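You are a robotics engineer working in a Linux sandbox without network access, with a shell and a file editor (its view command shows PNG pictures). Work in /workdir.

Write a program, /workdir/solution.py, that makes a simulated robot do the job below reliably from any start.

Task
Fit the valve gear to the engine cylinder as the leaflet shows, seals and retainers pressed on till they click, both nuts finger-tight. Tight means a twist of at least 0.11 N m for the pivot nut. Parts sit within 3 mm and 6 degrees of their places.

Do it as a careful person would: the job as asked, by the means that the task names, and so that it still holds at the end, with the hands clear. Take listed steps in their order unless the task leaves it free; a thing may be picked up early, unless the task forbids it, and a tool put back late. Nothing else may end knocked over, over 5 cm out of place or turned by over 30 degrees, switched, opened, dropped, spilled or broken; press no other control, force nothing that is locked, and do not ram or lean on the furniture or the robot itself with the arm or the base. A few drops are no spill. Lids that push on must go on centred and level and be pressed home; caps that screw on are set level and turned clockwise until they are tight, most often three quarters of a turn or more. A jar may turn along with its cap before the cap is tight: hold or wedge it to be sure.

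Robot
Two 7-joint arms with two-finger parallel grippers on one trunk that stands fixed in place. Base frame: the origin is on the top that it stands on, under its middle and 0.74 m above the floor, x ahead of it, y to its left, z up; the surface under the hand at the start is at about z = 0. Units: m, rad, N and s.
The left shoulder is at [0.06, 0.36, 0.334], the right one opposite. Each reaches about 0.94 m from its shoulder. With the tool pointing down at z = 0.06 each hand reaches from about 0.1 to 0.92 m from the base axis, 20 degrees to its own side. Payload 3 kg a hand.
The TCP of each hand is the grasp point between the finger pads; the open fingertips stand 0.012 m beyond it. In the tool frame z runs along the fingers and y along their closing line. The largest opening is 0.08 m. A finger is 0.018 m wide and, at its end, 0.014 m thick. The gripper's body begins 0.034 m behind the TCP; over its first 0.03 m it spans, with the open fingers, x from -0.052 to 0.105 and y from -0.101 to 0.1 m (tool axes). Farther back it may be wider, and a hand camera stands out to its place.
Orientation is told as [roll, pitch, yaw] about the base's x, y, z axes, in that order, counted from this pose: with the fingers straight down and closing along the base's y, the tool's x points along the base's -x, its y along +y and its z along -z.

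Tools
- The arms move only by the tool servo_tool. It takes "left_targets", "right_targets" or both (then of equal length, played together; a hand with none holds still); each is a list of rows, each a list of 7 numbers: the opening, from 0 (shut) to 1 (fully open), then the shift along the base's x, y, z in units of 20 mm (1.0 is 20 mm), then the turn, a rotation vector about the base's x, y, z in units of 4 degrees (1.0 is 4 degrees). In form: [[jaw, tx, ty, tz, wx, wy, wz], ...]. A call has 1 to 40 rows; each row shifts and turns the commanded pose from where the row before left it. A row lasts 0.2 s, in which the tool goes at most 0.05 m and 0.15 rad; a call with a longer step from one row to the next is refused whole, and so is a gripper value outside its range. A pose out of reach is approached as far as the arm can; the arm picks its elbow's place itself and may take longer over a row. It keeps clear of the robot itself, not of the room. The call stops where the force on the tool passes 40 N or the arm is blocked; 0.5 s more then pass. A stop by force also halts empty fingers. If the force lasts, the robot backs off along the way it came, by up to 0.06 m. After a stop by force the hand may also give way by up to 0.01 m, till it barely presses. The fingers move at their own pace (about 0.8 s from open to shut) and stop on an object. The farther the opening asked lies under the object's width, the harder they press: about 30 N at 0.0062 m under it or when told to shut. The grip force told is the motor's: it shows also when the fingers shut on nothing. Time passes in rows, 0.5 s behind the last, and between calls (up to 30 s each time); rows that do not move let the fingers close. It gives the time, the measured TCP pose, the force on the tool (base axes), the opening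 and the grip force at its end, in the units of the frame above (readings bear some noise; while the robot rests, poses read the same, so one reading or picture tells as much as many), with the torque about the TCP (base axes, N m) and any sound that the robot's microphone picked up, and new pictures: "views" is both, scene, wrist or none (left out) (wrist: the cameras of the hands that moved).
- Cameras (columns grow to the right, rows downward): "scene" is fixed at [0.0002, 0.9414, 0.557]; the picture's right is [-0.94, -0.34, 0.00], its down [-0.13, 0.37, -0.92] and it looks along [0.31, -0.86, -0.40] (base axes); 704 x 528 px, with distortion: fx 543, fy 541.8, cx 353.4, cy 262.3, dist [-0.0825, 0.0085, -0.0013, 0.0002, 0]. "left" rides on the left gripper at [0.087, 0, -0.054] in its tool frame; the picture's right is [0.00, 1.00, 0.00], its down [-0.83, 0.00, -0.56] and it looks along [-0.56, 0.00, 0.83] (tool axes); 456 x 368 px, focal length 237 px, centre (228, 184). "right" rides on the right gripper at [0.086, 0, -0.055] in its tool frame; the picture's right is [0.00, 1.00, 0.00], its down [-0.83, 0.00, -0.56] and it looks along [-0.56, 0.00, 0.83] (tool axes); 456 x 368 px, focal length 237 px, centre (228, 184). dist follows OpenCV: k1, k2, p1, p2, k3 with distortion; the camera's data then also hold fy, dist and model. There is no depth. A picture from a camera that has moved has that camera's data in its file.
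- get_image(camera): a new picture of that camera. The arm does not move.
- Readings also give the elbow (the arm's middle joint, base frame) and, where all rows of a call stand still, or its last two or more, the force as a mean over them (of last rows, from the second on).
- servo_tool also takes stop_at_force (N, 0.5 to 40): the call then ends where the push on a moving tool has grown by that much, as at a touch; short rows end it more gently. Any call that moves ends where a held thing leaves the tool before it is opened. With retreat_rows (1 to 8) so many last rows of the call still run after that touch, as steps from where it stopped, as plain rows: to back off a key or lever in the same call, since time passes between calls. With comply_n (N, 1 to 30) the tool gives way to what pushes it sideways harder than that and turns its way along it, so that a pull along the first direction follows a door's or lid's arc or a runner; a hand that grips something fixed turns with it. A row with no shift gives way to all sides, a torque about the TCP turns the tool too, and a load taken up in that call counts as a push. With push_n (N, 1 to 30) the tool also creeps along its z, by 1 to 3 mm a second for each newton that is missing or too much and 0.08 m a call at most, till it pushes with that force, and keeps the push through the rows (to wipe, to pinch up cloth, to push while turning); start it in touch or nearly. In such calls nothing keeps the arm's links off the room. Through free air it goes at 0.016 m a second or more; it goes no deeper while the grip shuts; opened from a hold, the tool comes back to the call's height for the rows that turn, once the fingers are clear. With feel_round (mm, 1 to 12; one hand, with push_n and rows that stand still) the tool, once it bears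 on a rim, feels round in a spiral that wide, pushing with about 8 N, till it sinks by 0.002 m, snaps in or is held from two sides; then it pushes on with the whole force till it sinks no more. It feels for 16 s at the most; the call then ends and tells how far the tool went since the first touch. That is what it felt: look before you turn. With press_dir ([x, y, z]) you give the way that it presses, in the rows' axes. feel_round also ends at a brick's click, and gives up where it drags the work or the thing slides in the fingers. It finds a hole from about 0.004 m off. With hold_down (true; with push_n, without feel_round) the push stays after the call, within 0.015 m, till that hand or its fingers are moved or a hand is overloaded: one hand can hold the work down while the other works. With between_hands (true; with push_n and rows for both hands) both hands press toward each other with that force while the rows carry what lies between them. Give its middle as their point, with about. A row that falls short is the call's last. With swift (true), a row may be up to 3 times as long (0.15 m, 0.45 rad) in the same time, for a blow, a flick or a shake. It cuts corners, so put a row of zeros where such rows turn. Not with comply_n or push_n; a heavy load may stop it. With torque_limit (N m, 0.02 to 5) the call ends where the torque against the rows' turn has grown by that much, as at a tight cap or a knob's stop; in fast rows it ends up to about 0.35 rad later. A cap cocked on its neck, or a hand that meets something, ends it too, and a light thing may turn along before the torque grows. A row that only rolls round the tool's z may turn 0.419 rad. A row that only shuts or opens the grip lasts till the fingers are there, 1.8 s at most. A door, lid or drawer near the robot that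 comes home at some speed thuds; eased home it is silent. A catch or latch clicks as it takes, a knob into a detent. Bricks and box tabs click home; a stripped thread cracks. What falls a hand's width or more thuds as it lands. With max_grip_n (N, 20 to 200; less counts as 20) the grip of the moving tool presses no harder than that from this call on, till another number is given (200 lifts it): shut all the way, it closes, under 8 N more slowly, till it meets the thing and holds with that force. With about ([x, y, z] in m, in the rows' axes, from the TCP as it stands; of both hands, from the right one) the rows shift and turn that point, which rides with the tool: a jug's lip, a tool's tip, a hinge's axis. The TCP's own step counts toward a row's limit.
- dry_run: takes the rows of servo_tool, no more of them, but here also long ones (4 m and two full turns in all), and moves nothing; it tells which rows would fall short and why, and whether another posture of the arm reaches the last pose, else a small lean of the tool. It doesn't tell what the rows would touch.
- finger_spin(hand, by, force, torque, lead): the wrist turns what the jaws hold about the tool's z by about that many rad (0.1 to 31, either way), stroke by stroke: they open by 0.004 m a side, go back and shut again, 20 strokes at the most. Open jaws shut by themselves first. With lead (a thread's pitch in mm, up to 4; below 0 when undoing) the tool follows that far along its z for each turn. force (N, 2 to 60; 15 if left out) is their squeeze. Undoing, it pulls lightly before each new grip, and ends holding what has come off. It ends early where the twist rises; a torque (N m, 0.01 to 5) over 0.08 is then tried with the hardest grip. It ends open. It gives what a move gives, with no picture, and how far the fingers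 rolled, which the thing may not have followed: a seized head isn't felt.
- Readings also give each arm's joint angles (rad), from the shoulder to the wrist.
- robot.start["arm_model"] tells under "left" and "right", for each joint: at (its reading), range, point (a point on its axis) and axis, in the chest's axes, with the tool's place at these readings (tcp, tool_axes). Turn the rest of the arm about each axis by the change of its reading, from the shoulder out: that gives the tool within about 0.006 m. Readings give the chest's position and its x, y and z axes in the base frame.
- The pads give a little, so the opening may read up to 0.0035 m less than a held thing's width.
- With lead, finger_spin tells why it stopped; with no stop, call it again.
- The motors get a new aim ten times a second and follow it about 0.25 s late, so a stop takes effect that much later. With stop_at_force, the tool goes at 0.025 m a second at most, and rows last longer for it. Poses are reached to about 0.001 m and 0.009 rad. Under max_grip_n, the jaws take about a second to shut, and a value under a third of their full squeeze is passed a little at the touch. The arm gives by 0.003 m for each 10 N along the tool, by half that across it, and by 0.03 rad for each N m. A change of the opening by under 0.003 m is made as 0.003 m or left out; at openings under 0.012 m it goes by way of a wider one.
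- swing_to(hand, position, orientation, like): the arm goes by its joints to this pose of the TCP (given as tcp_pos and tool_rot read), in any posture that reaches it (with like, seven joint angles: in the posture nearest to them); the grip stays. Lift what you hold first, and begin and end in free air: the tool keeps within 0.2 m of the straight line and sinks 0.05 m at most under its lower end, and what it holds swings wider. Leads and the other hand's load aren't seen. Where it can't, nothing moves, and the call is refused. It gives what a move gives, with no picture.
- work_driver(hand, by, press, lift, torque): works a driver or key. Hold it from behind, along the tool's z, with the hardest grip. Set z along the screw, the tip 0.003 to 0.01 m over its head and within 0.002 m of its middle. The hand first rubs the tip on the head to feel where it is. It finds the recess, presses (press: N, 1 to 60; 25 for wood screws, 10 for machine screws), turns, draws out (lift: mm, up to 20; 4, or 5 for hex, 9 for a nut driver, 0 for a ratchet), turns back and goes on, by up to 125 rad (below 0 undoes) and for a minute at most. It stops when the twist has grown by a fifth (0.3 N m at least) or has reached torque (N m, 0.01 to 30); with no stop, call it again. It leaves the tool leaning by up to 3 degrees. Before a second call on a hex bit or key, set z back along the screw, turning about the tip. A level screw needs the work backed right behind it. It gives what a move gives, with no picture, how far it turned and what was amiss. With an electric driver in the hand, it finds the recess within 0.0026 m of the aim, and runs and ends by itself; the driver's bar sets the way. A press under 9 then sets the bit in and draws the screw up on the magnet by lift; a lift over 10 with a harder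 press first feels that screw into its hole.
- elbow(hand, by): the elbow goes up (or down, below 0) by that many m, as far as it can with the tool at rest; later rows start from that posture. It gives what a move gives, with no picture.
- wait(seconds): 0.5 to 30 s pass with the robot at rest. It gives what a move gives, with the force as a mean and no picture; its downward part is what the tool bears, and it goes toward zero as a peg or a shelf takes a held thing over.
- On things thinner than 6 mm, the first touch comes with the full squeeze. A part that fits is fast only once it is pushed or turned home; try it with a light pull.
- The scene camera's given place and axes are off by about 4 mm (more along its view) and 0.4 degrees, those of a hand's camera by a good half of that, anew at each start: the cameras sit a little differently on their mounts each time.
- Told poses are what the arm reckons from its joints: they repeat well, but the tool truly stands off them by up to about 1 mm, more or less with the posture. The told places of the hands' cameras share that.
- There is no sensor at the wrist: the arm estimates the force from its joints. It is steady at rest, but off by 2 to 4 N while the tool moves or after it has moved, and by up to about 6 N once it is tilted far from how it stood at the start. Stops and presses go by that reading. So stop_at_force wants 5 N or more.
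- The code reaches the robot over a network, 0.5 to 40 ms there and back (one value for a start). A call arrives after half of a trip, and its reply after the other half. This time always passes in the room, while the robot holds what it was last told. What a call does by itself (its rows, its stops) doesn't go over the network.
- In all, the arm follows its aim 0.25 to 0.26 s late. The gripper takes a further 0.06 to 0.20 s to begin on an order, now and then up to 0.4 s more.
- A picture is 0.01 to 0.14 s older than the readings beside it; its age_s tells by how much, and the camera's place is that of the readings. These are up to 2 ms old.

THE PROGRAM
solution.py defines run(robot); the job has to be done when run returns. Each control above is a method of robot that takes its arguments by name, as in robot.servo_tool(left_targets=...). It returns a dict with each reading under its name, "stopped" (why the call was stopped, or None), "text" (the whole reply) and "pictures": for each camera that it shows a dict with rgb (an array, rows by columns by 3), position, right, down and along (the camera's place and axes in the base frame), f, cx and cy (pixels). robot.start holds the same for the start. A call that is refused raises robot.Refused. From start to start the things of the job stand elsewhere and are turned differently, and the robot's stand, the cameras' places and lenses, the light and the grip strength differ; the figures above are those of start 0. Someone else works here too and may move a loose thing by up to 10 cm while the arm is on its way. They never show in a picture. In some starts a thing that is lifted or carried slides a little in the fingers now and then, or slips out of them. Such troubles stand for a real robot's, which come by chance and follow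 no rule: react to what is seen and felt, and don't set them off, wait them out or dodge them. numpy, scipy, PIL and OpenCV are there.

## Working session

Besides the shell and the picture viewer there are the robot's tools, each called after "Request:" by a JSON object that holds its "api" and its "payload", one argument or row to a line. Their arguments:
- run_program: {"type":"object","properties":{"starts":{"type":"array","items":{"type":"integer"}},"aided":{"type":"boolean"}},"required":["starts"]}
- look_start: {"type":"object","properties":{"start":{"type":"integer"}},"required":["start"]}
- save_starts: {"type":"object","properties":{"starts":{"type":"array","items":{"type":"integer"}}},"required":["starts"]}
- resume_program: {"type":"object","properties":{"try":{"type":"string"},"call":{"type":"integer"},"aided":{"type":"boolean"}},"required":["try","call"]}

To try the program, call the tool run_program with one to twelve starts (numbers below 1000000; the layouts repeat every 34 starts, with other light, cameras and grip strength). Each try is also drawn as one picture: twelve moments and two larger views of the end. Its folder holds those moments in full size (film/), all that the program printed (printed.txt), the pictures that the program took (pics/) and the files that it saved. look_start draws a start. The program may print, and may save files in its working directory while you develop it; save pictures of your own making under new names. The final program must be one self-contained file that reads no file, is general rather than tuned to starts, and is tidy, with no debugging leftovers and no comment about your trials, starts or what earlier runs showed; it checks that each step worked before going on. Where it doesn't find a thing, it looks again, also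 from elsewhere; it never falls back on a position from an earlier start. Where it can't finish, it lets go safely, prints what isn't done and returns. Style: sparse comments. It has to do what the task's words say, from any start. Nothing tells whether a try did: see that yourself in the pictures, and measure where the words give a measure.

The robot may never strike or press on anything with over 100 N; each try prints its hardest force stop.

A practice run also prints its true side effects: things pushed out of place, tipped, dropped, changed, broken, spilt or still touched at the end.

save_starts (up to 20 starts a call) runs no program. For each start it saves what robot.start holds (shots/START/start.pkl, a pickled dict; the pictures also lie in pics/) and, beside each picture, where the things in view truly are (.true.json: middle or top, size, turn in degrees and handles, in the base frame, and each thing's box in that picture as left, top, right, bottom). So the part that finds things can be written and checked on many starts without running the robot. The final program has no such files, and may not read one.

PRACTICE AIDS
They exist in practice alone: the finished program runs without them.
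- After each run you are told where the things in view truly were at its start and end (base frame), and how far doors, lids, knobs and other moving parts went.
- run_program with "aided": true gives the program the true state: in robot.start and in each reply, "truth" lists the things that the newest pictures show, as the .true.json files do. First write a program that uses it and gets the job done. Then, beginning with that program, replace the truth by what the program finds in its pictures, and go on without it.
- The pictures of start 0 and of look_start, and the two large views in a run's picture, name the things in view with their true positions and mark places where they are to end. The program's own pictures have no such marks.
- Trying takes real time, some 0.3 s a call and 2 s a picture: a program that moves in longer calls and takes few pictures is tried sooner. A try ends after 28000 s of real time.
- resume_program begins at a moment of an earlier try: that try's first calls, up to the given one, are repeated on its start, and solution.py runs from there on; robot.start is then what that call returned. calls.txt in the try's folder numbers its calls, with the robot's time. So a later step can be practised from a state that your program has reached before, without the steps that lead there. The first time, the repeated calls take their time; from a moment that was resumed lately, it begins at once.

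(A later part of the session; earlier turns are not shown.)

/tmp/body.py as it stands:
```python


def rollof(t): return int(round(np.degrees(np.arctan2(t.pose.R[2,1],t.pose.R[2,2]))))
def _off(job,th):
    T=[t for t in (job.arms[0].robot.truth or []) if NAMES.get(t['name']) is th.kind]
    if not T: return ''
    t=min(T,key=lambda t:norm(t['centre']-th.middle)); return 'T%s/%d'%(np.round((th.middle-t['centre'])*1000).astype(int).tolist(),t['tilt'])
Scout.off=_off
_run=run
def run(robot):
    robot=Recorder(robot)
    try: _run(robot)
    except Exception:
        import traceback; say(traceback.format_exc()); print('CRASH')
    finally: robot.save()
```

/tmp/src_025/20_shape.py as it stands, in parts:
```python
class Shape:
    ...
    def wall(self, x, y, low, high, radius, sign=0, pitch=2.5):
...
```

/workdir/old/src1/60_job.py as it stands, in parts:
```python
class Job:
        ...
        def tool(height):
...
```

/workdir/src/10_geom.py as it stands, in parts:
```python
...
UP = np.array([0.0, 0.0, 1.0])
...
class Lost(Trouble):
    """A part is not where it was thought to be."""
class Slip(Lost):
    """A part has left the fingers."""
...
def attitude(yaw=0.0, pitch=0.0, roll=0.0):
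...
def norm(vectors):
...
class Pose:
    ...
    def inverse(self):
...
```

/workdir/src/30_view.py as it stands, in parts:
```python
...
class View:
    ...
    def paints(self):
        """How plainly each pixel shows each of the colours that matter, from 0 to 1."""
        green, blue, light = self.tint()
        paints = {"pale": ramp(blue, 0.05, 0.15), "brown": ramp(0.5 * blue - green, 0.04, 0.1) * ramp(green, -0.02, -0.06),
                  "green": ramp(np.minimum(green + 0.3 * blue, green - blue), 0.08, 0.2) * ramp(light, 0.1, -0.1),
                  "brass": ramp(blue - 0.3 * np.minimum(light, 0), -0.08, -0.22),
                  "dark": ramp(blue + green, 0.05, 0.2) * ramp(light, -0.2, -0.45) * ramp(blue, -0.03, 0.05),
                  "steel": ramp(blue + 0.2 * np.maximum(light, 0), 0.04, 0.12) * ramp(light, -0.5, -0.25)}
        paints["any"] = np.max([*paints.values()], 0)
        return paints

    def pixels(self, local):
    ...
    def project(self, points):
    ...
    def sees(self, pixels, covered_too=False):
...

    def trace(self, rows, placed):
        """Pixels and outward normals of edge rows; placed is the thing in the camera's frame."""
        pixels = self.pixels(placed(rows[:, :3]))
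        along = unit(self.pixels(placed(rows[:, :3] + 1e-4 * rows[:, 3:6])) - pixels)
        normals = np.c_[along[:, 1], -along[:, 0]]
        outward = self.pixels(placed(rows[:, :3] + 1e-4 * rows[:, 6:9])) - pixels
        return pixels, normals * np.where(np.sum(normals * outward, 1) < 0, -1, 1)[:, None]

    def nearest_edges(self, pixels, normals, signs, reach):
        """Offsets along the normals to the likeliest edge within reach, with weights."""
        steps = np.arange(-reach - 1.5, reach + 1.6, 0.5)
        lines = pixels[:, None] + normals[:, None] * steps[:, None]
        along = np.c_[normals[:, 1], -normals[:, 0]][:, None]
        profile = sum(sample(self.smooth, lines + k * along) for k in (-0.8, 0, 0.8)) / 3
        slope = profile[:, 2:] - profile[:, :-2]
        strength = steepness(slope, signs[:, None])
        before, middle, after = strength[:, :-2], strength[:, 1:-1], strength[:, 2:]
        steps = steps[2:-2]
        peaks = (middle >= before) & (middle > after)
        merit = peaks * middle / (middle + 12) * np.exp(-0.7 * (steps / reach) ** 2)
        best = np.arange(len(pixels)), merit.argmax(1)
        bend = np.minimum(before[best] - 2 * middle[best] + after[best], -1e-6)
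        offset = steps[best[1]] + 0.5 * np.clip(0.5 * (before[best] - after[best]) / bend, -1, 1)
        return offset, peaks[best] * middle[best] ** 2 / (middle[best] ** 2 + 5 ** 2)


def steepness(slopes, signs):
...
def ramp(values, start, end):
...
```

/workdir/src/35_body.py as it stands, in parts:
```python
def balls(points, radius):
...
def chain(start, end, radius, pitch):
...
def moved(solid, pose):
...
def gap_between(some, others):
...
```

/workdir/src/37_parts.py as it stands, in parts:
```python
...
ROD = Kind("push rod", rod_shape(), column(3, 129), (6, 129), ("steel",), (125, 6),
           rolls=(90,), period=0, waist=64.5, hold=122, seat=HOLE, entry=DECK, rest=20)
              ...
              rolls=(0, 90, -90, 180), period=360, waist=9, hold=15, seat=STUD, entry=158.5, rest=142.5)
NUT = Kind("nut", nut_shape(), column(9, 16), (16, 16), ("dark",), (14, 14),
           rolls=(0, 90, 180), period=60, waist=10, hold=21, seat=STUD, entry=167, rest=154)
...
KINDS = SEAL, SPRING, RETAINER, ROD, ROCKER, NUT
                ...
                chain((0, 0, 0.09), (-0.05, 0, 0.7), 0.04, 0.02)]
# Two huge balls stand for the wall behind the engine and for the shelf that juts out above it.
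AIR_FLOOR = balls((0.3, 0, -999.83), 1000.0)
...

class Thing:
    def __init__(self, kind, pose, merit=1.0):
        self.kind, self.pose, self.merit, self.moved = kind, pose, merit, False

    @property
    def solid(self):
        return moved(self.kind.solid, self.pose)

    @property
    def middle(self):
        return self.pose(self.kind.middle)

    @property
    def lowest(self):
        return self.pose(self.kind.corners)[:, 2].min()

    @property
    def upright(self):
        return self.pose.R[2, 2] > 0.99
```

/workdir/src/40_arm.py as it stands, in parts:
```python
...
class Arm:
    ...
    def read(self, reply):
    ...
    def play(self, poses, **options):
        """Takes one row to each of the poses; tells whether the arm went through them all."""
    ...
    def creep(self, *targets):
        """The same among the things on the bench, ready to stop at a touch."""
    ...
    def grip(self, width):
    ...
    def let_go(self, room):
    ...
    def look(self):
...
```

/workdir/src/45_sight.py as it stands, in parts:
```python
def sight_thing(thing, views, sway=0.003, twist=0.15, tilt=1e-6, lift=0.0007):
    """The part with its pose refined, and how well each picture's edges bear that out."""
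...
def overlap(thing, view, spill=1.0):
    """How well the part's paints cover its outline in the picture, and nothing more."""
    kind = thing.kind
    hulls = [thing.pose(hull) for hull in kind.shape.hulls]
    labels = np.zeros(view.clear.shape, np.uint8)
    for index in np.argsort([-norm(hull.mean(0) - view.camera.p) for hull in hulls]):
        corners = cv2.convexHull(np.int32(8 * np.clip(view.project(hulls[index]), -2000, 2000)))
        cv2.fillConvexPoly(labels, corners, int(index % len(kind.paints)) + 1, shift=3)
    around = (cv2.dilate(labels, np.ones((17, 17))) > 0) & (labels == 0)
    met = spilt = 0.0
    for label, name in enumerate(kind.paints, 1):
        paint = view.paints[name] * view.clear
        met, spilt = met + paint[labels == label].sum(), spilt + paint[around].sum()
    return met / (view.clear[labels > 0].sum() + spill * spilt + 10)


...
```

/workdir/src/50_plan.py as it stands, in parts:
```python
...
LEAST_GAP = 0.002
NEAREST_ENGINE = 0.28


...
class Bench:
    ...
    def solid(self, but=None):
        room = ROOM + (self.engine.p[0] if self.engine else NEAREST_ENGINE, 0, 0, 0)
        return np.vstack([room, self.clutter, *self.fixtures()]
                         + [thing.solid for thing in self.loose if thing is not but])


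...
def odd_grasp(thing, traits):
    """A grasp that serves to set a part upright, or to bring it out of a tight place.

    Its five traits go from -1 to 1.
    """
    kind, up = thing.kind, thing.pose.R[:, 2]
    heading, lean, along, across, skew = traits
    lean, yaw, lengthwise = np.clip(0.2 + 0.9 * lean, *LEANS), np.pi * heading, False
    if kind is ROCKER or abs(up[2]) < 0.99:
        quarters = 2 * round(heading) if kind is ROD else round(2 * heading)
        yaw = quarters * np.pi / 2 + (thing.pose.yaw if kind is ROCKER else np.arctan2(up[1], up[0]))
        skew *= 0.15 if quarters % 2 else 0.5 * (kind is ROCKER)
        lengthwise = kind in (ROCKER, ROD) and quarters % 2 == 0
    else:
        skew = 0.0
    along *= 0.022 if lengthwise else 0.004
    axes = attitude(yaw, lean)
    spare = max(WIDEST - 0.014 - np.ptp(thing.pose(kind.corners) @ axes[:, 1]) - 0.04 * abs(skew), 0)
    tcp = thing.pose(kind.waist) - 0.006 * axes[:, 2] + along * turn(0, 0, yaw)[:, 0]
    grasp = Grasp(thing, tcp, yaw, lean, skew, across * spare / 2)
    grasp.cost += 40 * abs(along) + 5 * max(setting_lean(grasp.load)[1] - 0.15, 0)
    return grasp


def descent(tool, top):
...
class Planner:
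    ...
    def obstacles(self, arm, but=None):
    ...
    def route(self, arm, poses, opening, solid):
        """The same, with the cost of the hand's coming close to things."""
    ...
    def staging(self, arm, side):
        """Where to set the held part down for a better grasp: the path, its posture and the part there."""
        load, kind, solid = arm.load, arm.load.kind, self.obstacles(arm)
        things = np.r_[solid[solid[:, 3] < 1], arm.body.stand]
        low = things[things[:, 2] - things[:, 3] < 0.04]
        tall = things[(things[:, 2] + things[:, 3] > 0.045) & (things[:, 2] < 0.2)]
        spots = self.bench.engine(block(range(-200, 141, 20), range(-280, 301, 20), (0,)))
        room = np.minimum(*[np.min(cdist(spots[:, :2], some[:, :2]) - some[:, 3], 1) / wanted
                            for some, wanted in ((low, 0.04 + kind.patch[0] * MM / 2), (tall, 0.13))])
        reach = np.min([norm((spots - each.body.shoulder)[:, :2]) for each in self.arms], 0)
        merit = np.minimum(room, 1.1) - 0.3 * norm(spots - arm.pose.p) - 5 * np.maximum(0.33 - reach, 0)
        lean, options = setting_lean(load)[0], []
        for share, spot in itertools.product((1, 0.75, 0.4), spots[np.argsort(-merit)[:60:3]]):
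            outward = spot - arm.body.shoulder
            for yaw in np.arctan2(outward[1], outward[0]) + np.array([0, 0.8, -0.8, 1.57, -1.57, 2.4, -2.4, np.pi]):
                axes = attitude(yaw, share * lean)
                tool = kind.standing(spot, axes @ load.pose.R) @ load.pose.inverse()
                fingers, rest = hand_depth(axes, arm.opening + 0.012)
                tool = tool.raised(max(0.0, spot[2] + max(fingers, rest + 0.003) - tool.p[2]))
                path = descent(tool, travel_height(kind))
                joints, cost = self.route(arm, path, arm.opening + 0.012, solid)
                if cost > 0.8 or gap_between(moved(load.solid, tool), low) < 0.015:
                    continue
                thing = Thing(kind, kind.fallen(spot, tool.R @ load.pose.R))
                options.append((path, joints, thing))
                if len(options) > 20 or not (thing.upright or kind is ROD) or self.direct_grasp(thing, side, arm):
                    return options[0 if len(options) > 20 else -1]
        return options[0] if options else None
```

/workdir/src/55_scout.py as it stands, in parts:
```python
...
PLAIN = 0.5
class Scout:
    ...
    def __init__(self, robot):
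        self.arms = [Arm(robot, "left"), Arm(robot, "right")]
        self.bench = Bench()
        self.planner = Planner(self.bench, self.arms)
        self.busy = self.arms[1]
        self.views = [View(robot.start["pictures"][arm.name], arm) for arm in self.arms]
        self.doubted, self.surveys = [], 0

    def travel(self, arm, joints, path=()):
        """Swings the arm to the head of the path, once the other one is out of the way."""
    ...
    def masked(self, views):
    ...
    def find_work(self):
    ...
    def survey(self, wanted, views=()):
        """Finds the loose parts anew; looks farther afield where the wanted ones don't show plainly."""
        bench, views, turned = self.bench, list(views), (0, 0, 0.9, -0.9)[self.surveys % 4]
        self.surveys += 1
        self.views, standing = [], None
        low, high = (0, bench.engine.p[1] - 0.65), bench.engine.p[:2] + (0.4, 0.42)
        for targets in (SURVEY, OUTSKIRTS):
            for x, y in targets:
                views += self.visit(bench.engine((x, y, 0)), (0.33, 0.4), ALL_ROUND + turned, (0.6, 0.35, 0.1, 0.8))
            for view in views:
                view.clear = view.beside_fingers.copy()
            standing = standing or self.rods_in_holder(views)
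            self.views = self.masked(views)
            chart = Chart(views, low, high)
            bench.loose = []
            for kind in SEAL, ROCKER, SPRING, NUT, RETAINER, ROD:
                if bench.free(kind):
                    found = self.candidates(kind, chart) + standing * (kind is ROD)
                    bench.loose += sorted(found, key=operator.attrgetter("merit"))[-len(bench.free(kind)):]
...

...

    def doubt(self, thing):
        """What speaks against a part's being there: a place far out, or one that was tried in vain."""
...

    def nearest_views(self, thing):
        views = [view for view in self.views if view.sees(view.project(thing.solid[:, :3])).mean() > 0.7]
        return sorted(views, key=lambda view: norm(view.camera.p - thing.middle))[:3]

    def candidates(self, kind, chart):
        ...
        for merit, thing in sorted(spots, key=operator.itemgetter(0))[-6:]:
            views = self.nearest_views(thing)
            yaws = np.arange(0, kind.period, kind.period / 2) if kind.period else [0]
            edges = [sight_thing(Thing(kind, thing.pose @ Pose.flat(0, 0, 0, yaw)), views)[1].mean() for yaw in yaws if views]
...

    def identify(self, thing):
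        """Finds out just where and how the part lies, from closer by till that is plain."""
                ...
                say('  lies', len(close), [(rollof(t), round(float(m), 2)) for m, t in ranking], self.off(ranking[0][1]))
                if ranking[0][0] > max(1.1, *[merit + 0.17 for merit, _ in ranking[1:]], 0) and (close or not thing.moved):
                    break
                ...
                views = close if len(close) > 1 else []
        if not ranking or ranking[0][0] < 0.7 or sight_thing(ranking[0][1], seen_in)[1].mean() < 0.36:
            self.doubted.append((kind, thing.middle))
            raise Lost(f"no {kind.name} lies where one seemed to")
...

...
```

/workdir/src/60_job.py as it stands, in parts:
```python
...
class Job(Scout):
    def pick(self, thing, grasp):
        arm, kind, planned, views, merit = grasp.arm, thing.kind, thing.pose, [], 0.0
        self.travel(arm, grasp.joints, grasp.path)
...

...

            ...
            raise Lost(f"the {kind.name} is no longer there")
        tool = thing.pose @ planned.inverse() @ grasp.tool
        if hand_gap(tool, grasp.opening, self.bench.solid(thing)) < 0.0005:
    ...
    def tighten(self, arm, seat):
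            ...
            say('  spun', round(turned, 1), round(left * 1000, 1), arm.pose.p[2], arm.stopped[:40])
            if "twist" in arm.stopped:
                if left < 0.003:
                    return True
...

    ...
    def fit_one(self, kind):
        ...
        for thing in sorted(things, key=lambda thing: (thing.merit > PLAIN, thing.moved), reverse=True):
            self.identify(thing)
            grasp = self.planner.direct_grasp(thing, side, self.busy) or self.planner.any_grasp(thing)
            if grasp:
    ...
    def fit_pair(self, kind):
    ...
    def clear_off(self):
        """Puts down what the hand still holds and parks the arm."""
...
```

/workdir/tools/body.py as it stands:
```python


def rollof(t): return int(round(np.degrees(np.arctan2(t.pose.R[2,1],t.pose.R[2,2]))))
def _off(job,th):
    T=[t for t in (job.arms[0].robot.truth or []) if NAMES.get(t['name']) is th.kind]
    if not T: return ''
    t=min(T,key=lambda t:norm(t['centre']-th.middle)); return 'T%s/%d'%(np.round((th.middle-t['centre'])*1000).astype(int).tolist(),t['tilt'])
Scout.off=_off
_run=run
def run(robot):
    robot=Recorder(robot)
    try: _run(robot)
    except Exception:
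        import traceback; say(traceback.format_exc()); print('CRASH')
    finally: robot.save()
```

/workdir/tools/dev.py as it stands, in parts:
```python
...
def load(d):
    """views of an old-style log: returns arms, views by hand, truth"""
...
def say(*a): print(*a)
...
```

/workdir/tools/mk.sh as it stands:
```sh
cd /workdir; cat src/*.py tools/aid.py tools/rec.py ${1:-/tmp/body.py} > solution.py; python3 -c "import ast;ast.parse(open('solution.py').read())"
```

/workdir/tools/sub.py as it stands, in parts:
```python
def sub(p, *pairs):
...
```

View /workdir/v/a.png

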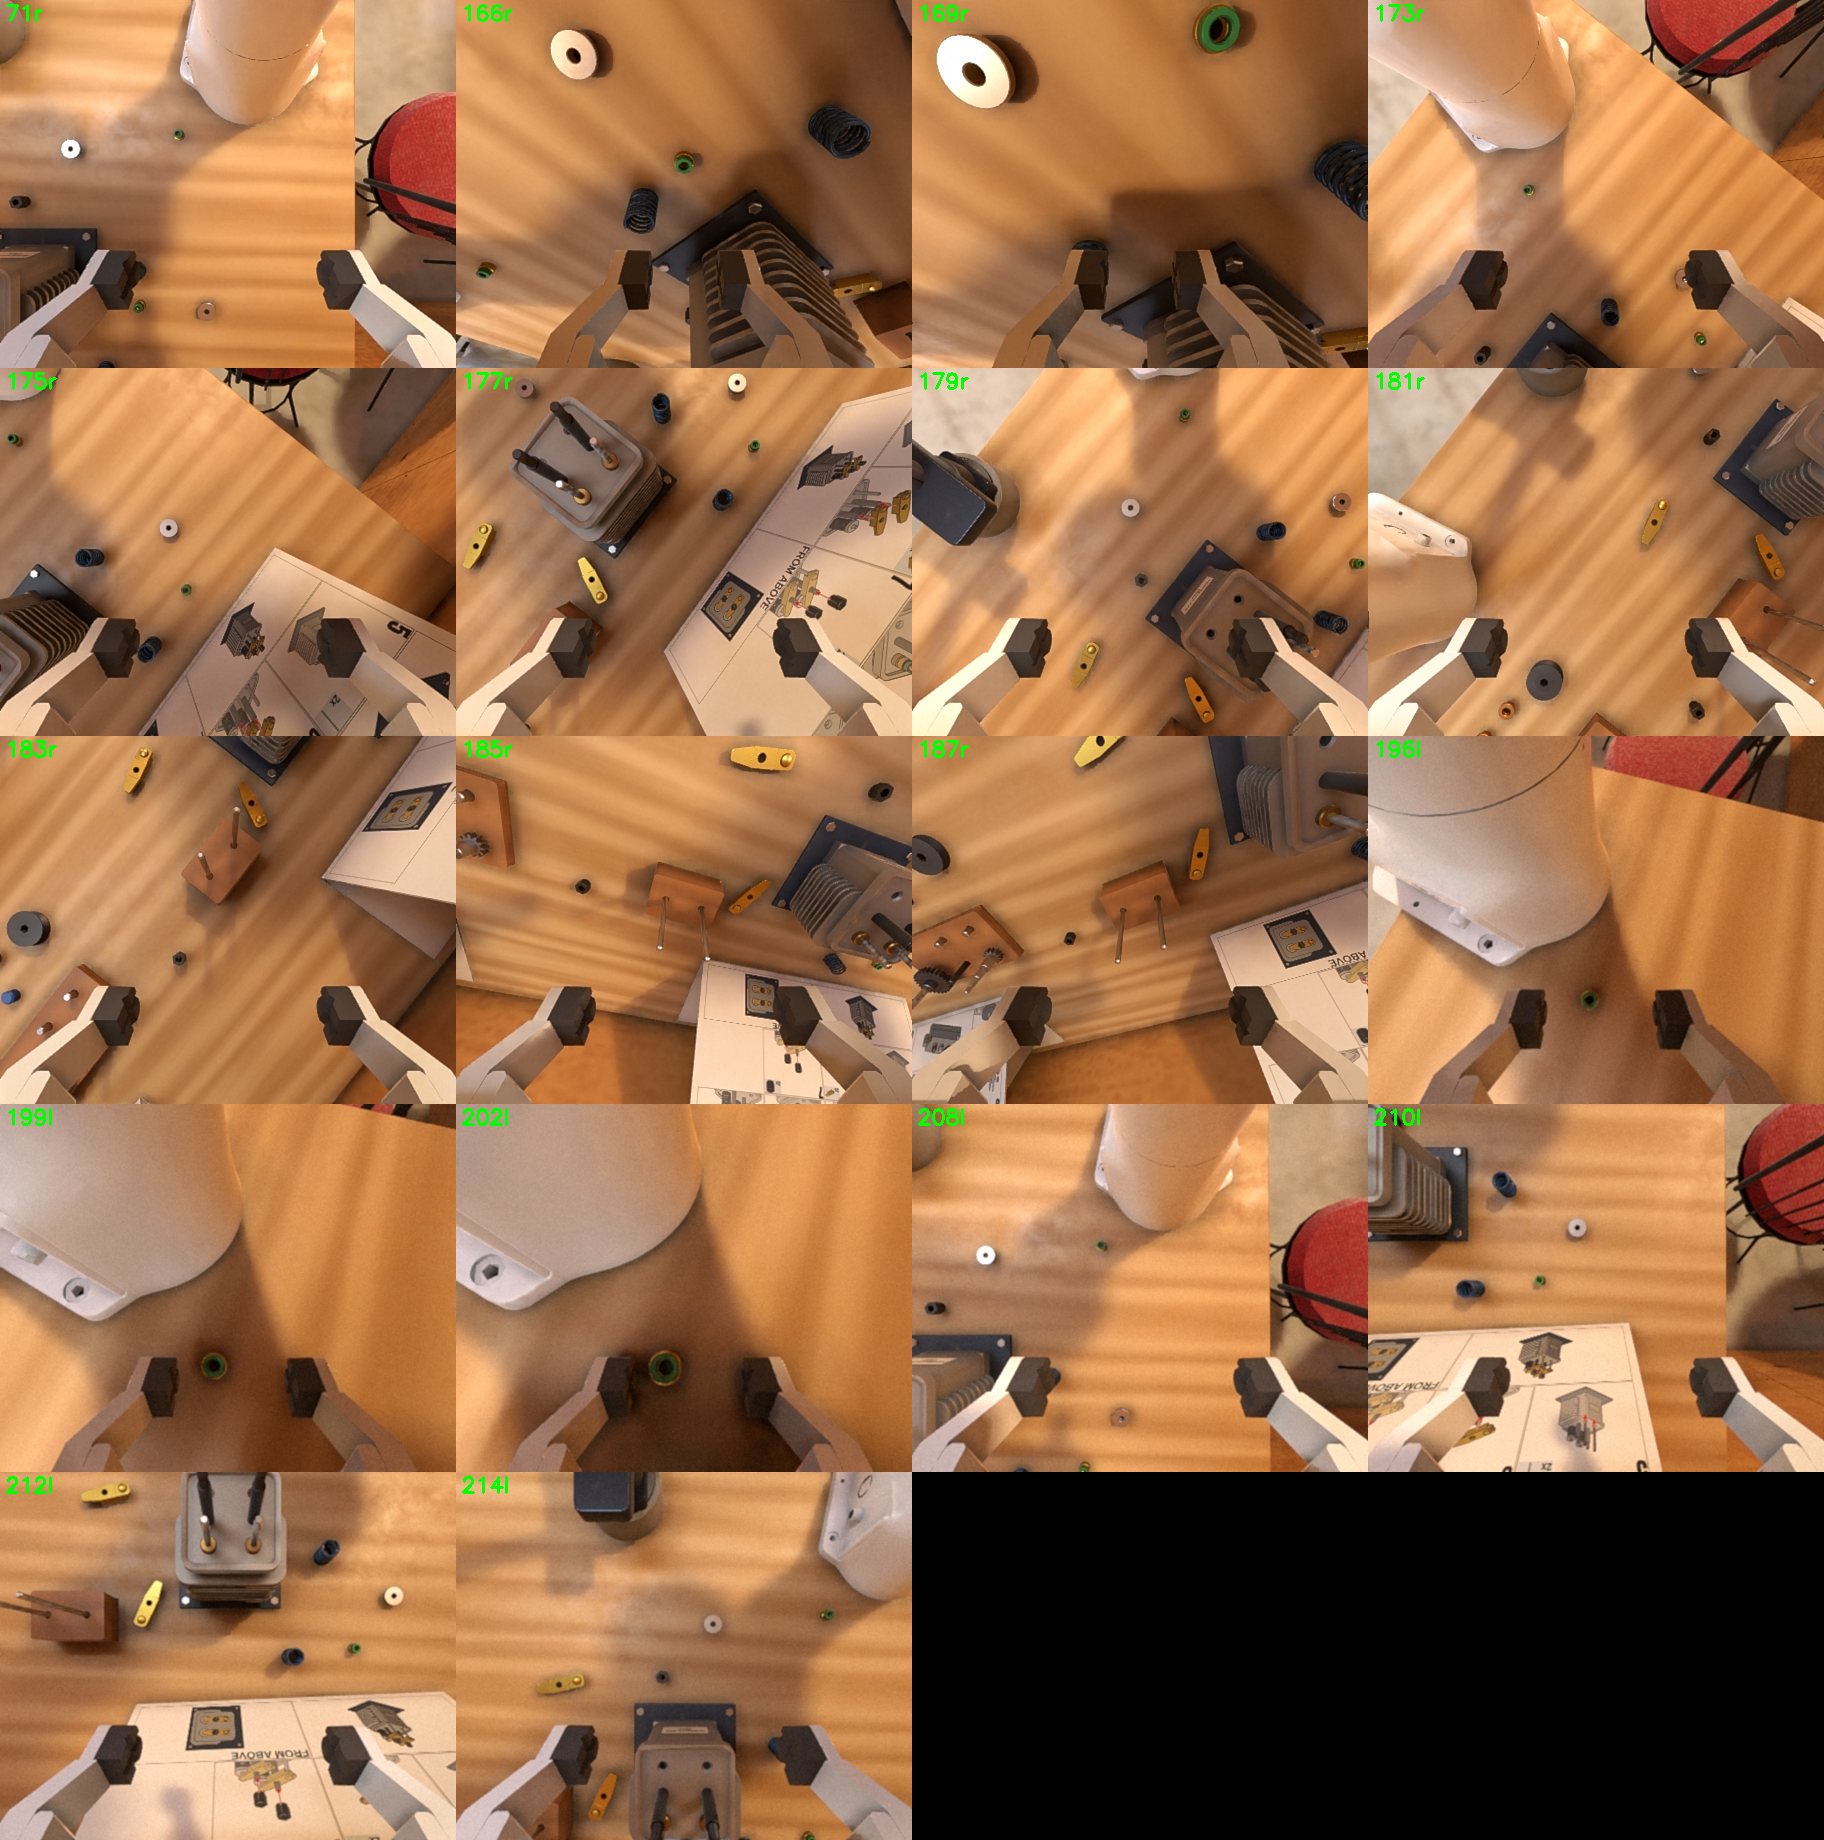

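```bash
cd /workdir; cp -r src /tmp/src_030; cat /tmp/c5.py | head -30; cat > /tmp/e5.py <<'E'
exec(open('tools/sub.py').read())
sub('src/37_parts.py',
(("# Two huge balls stand","\n\nclass Thing"),'''# Huge balls stand for the floor of the free air, the wall behind the engine and the shelf above it.
AIR_FLOOR = balls((0.3, 0, -999.83), 1000.0)
ROOM = balls([(100.41, 0, 0.3), (60.39, 0, 80.6)], 100.0)
# Beyond the engine's stretch of the bench, other leaflets stand along the wall.
FAR_LEAFLETS = chain((0.3, -0.58, 0.15), (0.3, -1.8, 0.15), 0.15, 0.06)
'''),
('(16, 16), ("dark",)','(16, 16), ("black",)'))
sub('src/50_plan.py',
("NEAREST_ENGINE = 0.28\n","WORST_ENGINE = Pose((0.28, 0.5, 0))\n"),
("""        room = ROOM + (self.engine.p[0] if self.engine else NEAREST_ENGINE, 0, 0, 0)
""","""        room = np.r_[ROOM, FAR_LEAFLETS] + (*(self.engine or WORST_ENGINE).p[:2], 0, 0)
"""),
("grasp.cost += 40 * abs(along) +","grasp.cost += (40 if lengthwise else 150) * abs(along) +"),
("solid[solid[:, 3] < 1]","solid[solid[:, 3] < 0.12]"))
sub('src/30_view.py',
("""        paints["any"] = np.max([*paints.values()], 0)
""","""        paints["any"] = np.max([*paints.values()], 0)
        paints["black"], paints["dim"] = paints["dark"] * ramp(green, 0.45, 0.3), ramp(light, -0.4, -0.7)
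"""),
("        strength = steepness(slope, signs[:, None])\n","        strength = steepness(slope, signs[:, None]) * np.maximum(np.sqrt(90 / (profile.mean((1, 2)) + 20)), 1)[:, None]\n"))
sub('src/45_sight.py',
("""        met, spilt = met + paint[labels == label].sum(), spilt + paint[around].sum()
""","""        spilt += paint[around].sum()
        if kind is NUT:
            paint = np.maximum(paint, 0.6 * view.paints["dim"] * view.clear)
        met += paint[labels == label].sum()
"""))
sub('src/55_scout.py',
("self.doubted, self.surveys = [], 0","self.doubted, self.sought = [], []"),
("""[self.surveys % 4]
        self.surveys += 1
""","""[len(self.sought) % 4]
        self.sought.append(wanted)
"""),
(("    def doubt(","    def nearest_views"),'''    def far_out(self, thing):
        """Whether it lies where the parts of the next job begin."""
        return self.bench.engine.inverse()(thing.middle)[1] < -0.4

    def doubt(self, thing):
        """What speaks against a part's being there: a place far out, or one that was tried in vain."""
        return 0.25 * self.far_out(thing) \\
            + 0.15 * sum(kind is thing.kind and norm(place - thing.middle) < 0.015 for kind, place in self.doubted)

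'''),
("        views = self.nearest_views(thing)\n        for turned in","        views, strict = self.nearest_views(thing), self.far_out(thing)\n        for turned in"),
("and (close or not thing.moved):","and (close or not (thing.moved or strict)):"),
("        if not ranking or ranking[0][0] < 0.7 or sight_thing(ranking[0][1], seen_in)[1].mean() < 0.36:\n",
"""        say('  support', kind.name, len(close), ranking and round(ranking[0][0], 2), ranking and sight_thing(ranking[0][1], seen_in)[1].mean())
        if not ranking or ranking[0][0] < 0.7 + 0.45 * strict \\
                or sight_thing(ranking[0][1], seen_in)[1].mean() < 0.36 + 0.16 * strict:
"""))
sub('src/60_job.py',
(("        arm, kind, planned, views, merit","        tool = thing.pose @ planned"),'''        arm, kind, planned, views = grasp.arm, thing.kind, thing.pose, []
        self.travel(arm, grasp.joints, grasp.path)
        arm.grip(grasp.opening)

        def sight():
            """Refines the part's pose; tells whether it may still be there."""
            view = arm.look() if kind is ROD else self.masked([arm.look()])[0]
            if kind is not ROD and not view.shows(thing):
                return True
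            views.append(view)
            found, support = sight_thing(thing, views, twist=0.1 if kind.period or not thing.upright else 1e-6)
            say('  see', (found.middle - thing.middle) * 1000, support, round(overlap(found, view), 2), self.off(found))
            thing.pose = found.pose
            return support[-1] > 0.15 if kind is ROD else support[-1] + overlap(found, view) > 0.6

        there = True
        for pose in grasp.path[1:-2]:
            (arm.go if pose.p[2] > 0.14 else arm.creep)(thing.pose @ planned.inverse() @ pose)
            if pose.p[2] - grasp.tool.p[2] < 0.1 and abs(pose.p[2] - grasp.tool.p[2] - 0.06) > 0.01:
                there = sight()
        if not there:
            raise Lost(f"the {kind.name} is no longer there")
'''),
("""            if "twist" in arm.stopped:
""","""            if "nothing" in arm.stopped:
                break
            if "twist" in arm.stopped:
"""),
("""            self.identify(thing)
""","""            if thing.merit < PLAIN and self.sought[-1] is not kind:
                continue
            self.identify(thing)
"""))
sub('src/30_view.py',("    def trace(self","""    def shows(self, thing):
        return self.sees(self.project(thing.solid[:, :3])).mean() > 0.6

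    def trace(self"""))
sub('src/55_scout.py',("if view.sees(view.project(thing.solid[:, :3])).mean() > 0.7]","if view.shows(thing)]"))
E
python3 /tmp/e5.py; grep -n "Chart\|paints" src/*.py | cut -c1-140
```

```text
exec(open('/workdir/tools/dev.py').read())
import time,resource
bad=0
for fn in sorted(glob.glob('/tmp/sets/*.pkl'))[::int(sys.argv[1])]:
    job,V,T=load_set(fn); job.visit=lambda *a,**k:[]; job.short_of=lambda k:False
    _s=say; say=lambda *a:0; t=time.time(); job.survey(SEAL,V); say=_s
    out=[]
    for th in job.bench.loose:
        ok=any(NAMES.get(t['name']) is th.kind and norm(t['centre']-th.middle)<.012 for t in T)
        if ok!=(th.merit>PLAIN): out.append((th.kind.name,ok,round(float(th.merit),2),(th.middle-job.bench.engine.p)[:2].round(2)))
    miss=[t['name'] for t in T if t['name'] in NAMES and t['centre'][2]<.03 and not any(norm(t['centre']-th.middle)<.012 for th in job.bench.loose)]
    C=job.bench.clutter; near=C[C[:,1]>job.bench.engine.p[1]-.38]
    print(fn[10:-4],out,miss,len(near),(near[:,:2].mean(0)-job.bench.engine.p[:2]).round(2) if len(near) else '','%.0fs'%(time.time()-t),resource.getrusage(0).ru_maxrss//1000)
src/30_view.py:44:    def paints(self):
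src/30_view.py:47:        paints = {"pale": ramp(blue, 0.05, 0.15), "brown": ramp(0.5 * blue - green, 0.04, 0.1) * ramp(green, -0.02, -0.06)
src/30_view.py:52:        paints["any"] = np.max([*paints.values()], 0)
src/30_view.py:53:        paints["black"], paints["dim"] = paints["dark"] * ramp(green, 0.45, 0.3), ramp(light, -0.4, -0.7)
src/30_view.py:54:        return paints
src/37_parts.py:52:    From afar it is a patch of the first of its paints. It may lie rolled about its x by any of
src/37_parts.py:58:    def __init__(self, name, shape, solid, size, paints, patch, rolls, period, waist, hold, seat, entry, rest):
src/37_parts.py:59:        self.name, self.shape, self.solid, self.paints, self.patch = name, shape, solid, paints, patch
src/45_sight.py:17:    """How well the part's paints cover its outline in the picture, and nothing more."""
src/45_sight.py:23:        cv2.fillConvexPoly(labels, corners, int(index % len(kind.paints)) + 1, shift=3)
src/45_sight.py:26:    for label, name in enumerate(kind.paints, 1):
src/45_sight.py:27:        paint = view.paints[name] * view.clear
src/45_sight.py:30:            paint = np.maximum(paint, 0.6 * view.paints["dim"] * view.clear)
src/46_find.py:15:            misfit = np.abs(sample(view.paints[paint], pixels) - wanted)
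src/46_find.py:58:class Chart:
src/46_find.py:69:            for name, paint in view.paints.items():
src/46_find.py:71:        self.paints = {name: value / (total + 0.03) for name, value in sums.items()}
src/46_find.py:83:            match = cv2.filter2D(self.paints[kind.paints[0]], -1, inside / inside.sum() - 1.3 * around / around.sum())
src/46_find.py:96:        pixels, plain = view.project(places), ~ndimage.binary_opening(view.paints["any"] > 0.6)
src/55_scout.py:135:            chart = Chart(views, low, high)
src/55_scout.py:200:                    chart = Chart(close, thing.middle[:2] - 0.1, thing.middle[:2] + 0.1)
```

```bash
cd /workdir; sh tools/mk.sh; OMP_NUM_THREADS=1 timeout 570 python3 /tmp/c5.py 1 | sed 's/array//g' | cut -c1-230
```

```text
024_35_4 [] [] 0  10s 293
024_41_194 [] [] 203 [0.37 0.37] 9s 293
024_41_4 [] [] 24 [0.36 0.41] 10s 295
024_41_524 [] [] 17 [ 0.13 -0.19] 6s 295
024_41_60 [] ['valve stem seal'] 171 [0.36 0.37] 9s 295
024_41_724 [] [] 11 [ 0.13 -0.19] 5s 295
025_71_304 [] [] 72 [0.37 0.4 ] 5s 295
025_71_4 [] [] 72 [0.35 0.26] 6s 295
025_73_203 [] [] 166 [0.36 0.39] 6s 295
025_73_4 [] [] 109 [0.37 0.37] 7s 295
025_74_164 [] [] 45 [0.34 0.29] 9s 299
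025_74_3 [] [] 136 [0.36 0.29] 7s 299
025_76_4 [] [] 230 [ 0.38 -0.03] 9s 299
025_77_313 [] [] 298 [0.36 0.31] 6s 299
025_77_4 [] [] 84 [0.38 0.37] 7s 299
025_77_407 [('rocker arm', True, 0.33, ([-0.06, -0.4 ]))] [] 62 [0.38 0.34] 8s 299
025_78_122 [] [] 285 [0.35 0.39] 9s 299
025_78_4 [] [] 36 [0.35 0.41] 7s 299
025_78_401 [] [] 13 [ 0.39 -0.09] 9s 299
025_79_226 [] [] 0  9s 299
025_79_268 [] [] 61 [0.39 0.38] 9s 299
025_79_3 [] [] 0  10s 299
025_80_4 [] [] 3 [ 0.19 -0.14] 7s 299
025_80_67 [] [] 7 [ 0.13 -0.2 ] 6s 299
025_81_3 [] [] 60 [0.37 0.38] 7s 299
025_82_138 [] [] 235 [0.36 0.37] 9s 299
025_82_201 [] [] 0  9s 299
025_82_273 [] [] 0  9s 299
025_82_321 [] [] 267 [0.36 0.36] 6s 299
025_82_4 [] [] 60 [0.36 0.39] 9s 299
```

```bash
cd /workdir; cat > tools/drop.py <<'E'


def drops(kinds, only=False, skip=()):
    done=set(); come=Job.come_above
    def come_above(job,arm,load,side):
        rng=np.random.default_rng(int(1e4*abs(arm.robot.start['right_tcp_pos'][0]))+len(done))
        if load.kind in kinds and arm.load and (load.kind,side) not in done:
            done.add((load.kind,side))
            path,joints,thing=job.planner.staging(arm,side)
            spot=thing.middle*(1,1,0); solid=job.planner.obstacles(arm)
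            for _ in range(200):
                tool=Pose(spot+(rng.uniform(.13,.18) if load.kind is ROD else rng.uniform(.07,.16))*UP,attitude(rng.uniform(-3.1,3.1),rng.uniform(.3,1.4) if load.kind is not ROD else rng.uniform(0,.9)))
                P=descent(tool,.27); q,c=job.planner.route(arm,P,.08,solid)
                if c<.5 and gap_between(moved(load.solid,tool),solid)>.02: break
            job.travel(arm,q,P); arm.creep(P[-1]); arm.let_go(.03); arm.play([arm.aim]*5)
            say('DROPPED',load.kind.name,tool.p)
            raise Slip('dropped on purpose')
        return come(job,arm,load,side)
    Job.come_above=come_above
    def run(robot):
        job=Job(robot); job.find_work()
        for kind in kinds if only else KINDS:
            try: job.fit_pair(kind)
            except Trouble as t: print('Stopped',t); say('GAVE UP',kind.name)
        job.clear_off()
    return run
E
cat tools/drop.py tools/body.py | sed 's/^_run=run/_run=drops((SEAL,RETAINER,ROD),True)/' > /tmp/drop.py; sh tools/mk.sh /tmp/drop.py
```

```text
(no output)
```

Request:
{"api": "run_program", "payload": {
  "starts": [34,36,37,39],
  "aided": true
}}

```text
start 34: the program ran to its end; ended at 1781 s after 1056 calls; force stops 1, the hardest at 40 N; side effects: none; picture: runs/031_start34/film.png
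truly, at the start (base frame, m): valve spring middle [0.284, 0.213, 0.017], turned -29.0 degrees; push rod middle [0.42, -0.096, 0.071], turned -90.0 degrees; rocker arm middle [0.209, 0.189, 0.007], turned 110.0 degrees; valve spring middle [0.458, 0.091, 0.017], turned 137.0 degrees; push rod middle [0.42, -0.144, 0.071], turned -90.0 degrees; rocker arm middle [0.285, -0.171, 0.007], turned -77.0 degrees; valve stem seal middle [0.142, 0.178, 0.006], turned 137.0 degrees; spring retainer middle [0.387, 0.339, 0.005], turned 29.0 degrees; pivot nut middle [0.397, -0.223, 0.008], turned 70.0 degrees; valve stem seal middle [0.444, 0.185, 0.006], turned 10.0 degrees; spring retainer middle [0.279, 0.166, 0.005], turned 3.0 degrees; pivot nut middle [0.61, -0.07, 0.008], turned 98.0 degrees; leaflet middle [0.607, 0.227, 0.133], turned -89.0 degrees
truly, at the end (base frame, m): valve spring middle [0.284, 0.213, 0.017], turned -29.0 degrees; push rod middle [0.213, 0.097, 0.006], turned -86.0 degrees; rocker arm middle [0.209, 0.189, 0.007], turned 110.0 degrees; valve spring middle [0.458, 0.091, 0.017], turned 137.0 degrees; push rod middle [0.315, 0.059, 0.085], turned -90.0 degrees; rocker arm middle [0.285, -0.171, 0.007], turned -77.0 degrees; valve stem seal middle [0.366, 0.059, 0.117], turned 177.0 degrees; spring retainer middle [0.366, 0.059, 0.139], turned -4.0 degrees; pivot nut middle [0.397, -0.223, 0.008], turned 70.0 degrees; valve stem seal middle [0.332, 0.332, 0.006], turned 132.0 degrees; spring retainer middle [0.366, 0.101, 0.139], turned 76.0 degrees; pivot nut middle [0.61, -0.07, 0.008], turned 98.0 degrees; gear cover middle [0.395, -0.85, 0.023], turned -90.0 degrees; cluster gear middle [0.265, -0.81, 0.016], turned -90.0 degrees; leaflet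 middle [0.624, -0.65, 0.133], turned -90.0 degrees; gear case middle [0.295, -0.65, 0.036], turned -90.0 degrees
Stopped the seal would not go on

start 36: the program ran to its end; ended at 1843 s after 1093 calls; force stops 0; side effects: none; picture: runs/031_start36/film.png
truly, at the start (base frame, m): valve spring middle [0.205, 0.056, 0.017], turned -165.0 degrees; push rod middle [0.42, -0.096, 0.071], turned -90.0 degrees; rocker arm middle [0.233, 0.205, 0.007], turned 101.0 degrees; valve spring middle [0.382, 0.218, 0.017], turned -10.0 degrees; push rod middle [0.42, -0.144, 0.071], turned -90.0 degrees; rocker arm middle [0.299, -0.211, 0.007], turned 175.0 degrees; valve stem seal middle [0.241, 0.005, 0.006], turned 149.0 degrees; spring retainer middle [0.367, 0.262, 0.005], turned 90.0 degrees; pivot nut middle [0.25, -0.103, 0.008], turned -6.0 degrees; valve stem seal middle [0.345, 0.193, 0.006], turned -4.0 degrees; spring retainer middle [0.147, 0.225, 0.005], turned -169.0 degrees; pivot nut middle [0.318, -0.061, 0.008], turned 134.0 degrees; leaflet middle [0.609, 0.073, 0.133], turned -89.0 degrees
truly, at the end (base frame, m): valve spring middle [0.205, 0.056, 0.017], turned -165.0 degrees; push rod middle [0.315, 0.059, 0.085], turned 106.0 degrees; rocker arm middle [0.233, 0.205, 0.007], turned 101.0 degrees; valve spring middle [0.382, 0.218, 0.017], turned -10.0 degrees; push rod middle [0.315, 0.101, 0.085], turned -75.0 degrees; rocker arm middle [0.299, -0.211, 0.007], turned 175.0 degrees; valve stem seal middle [0.366, 0.059, 0.117], turned 88.0 degrees; spring retainer middle [0.366, 0.059, 0.139], turned -174.0 degrees; pivot nut middle [0.25, -0.103, 0.008], turned -6.0 degrees; valve stem seal middle [0.312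, 0.336, 0.006], turned 59.0 degrees; spring retainer middle [0.366, 0.101, 0.139], turned -76.0 degrees; pivot nut middle [0.318, -0.061, 0.008], turned 134.0 degrees; gear cover middle [0.395, -0.85, 0.023], turned -90.0 degrees; cluster gear middle [0.265, -0.81, 0.016], turned -90.0 degrees; leaflet middle [0.624, -0.65, 0.133], turned -90.0 degrees; gear case middle [0.295, -0.65, 0.036], turned -90.0 degrees
Stopped the seal would not go on

start 37: the program ran to its end; ended at 1409 s after 796 calls; force stops 1, the hardest at 40 N; side effects: none; picture: runs/031_start37/film.png
truly, at the start (base frame, m): valve spring middle [0.396, 0.286, 0.017], turned 69.0 degrees; push rod middle [0.42, -0.096, 0.071], turned -90.0 degrees; valve spring middle [0.27, 0.288, 0.017], turned -43.0 degrees; push rod middle [0.42, -0.144, 0.071], turned -90.0 degrees; rocker arm middle [0.227, 0.187, 0.007], turned 119.0 degrees; valve stem seal middle [0.244, 0.374, 0.006], turned -169.0 degrees; spring retainer middle [0.217, 0.103, 0.005], turned 22.0 degrees; pivot nut middle [0.34, -0.294, 0.008], turned -71.0 degrees; spring retainer middle [0.445, 0.173, 0.005], turned -39.0 degrees; pivot nut middle [0.272, -0.271, 0.008], turned 103.0 degrees; leaflet middle [0.625, 0.19, 0.133], turned -92.0 degrees
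truly, at the end (base frame, m): valve spring middle [0.396, 0.286, 0.017], turned 69.0 degrees; push rod middle [0.315, 0.059, 0.085], turned -15.0 degrees; valve spring middle [0.27, 0.288, 0.017], turned -43.0 degrees; push rod middle [0.315, 0.101, 0.085], turned -105.0 degrees; rocker arm middle [0.227, 0.187, 0.007], turned 119.0 degrees; valve stem seal middle [0.366, 0.059, 0.117], turned 32.0 degrees; spring retainer middle [0.366, 0.059, 0.139], turned -164.0 degrees; valve stem seal middle [0.366, 0.101, 0.117], turned 88.0 degrees; spring retainer middle [0.366, 0.101, 0.139], turned -97.0 degrees; gear cover middle [0.395, -0.85, 0.023], turned -90.0 degrees; cluster gear middle [0.265, -0.81, 0.016], turned -90.0 degrees; leaflet middle [0.624, -0.65, 0.133], turned -90.0 degrees; gear case middle [0.295, -0.65, 0.036], turned -90.0 degrees

start 39: the program ran to its end; ended at 2238 s after 1262 calls; force stops 1, the hardest at 40 N; side effects: none; picture: runs/031_start39/film.png
truly, at the start (base frame, m): valve spring middle [0.301, 0.277, 0.017], turned -40.0 degrees; push rod middle [0.42, -0.096, 0.071], turned -90.0 degrees; rocker arm middle [0.316, -0.274, 0.007], turned -55.0 degrees; valve spring middle [0.306, -0.053, 0.017], turned -47.0 degrees; push rod middle [0.42, -0.144, 0.071], turned -90.0 degrees; rocker arm middle [0.476, 0.168, 0.007], turned -46.0 degrees; spring retainer middle [0.37, -0.051, 0.005], turned 116.0 degrees; pivot nut middle [0.221, -0.014, 0.008], turned 2.0 degrees; valve stem seal middle [0.272, 0.395, 0.006], turned -75.0 degrees; spring retainer middle [0.369, 0.332, 0.005], turned 71.0 degrees; pivot nut middle [0.173, -0.056, 0.008], turned -38.0 degrees; leaflet middle [0.62, 0.18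, 0.133], turned -90.0 degrees
truly, at the end (base frame, m): valve spring middle [0.301, 0.277, 0.017], turned -40.0 degrees; push rod middle [0.315, 0.059, 0.085], turned -90.0 degrees; rocker arm middle [0.316, -0.274, 0.007], turned -55.0 degrees; valve spring middle [0.306, -0.053, 0.017], turned -47.0 degrees; push rod middle [0.315, 0.101, 0.085], turned 105.0 degrees; rocker arm middle [0.476, 0.168, 0.007], turned -46.0 degrees; valve stem seal middle [0.288, -0.126, 0.006], turned -52.0 degrees; spring retainer middle [0.366, 0.059, 0.139], turned -14.0 degrees; pivot nut middle [0.221, -0.014, 0.008], turned 2.0 degrees; valve stem seal middle [0.366, 0.059, 0.117], turned -99.0 degrees; spring retainer middle [0.366, 0.101, 0.139], turned -160.0 degrees; pivot nut middle [0.173, -0.056, 0.008], turned -38.0 degrees; gear cover middle [0.395, -0.85, 0.023], turned -90.0 degrees; cluster gear middle [0.265, -0.81, 0.016], turned -90.0 degrees; leaflet middle [0.624, -0.65, 0.133], turned -90.0 degrees; gear case middle [0.295, -0.65, 0.036], turned -90.0 degrees
Stopped the seal would not go on
```

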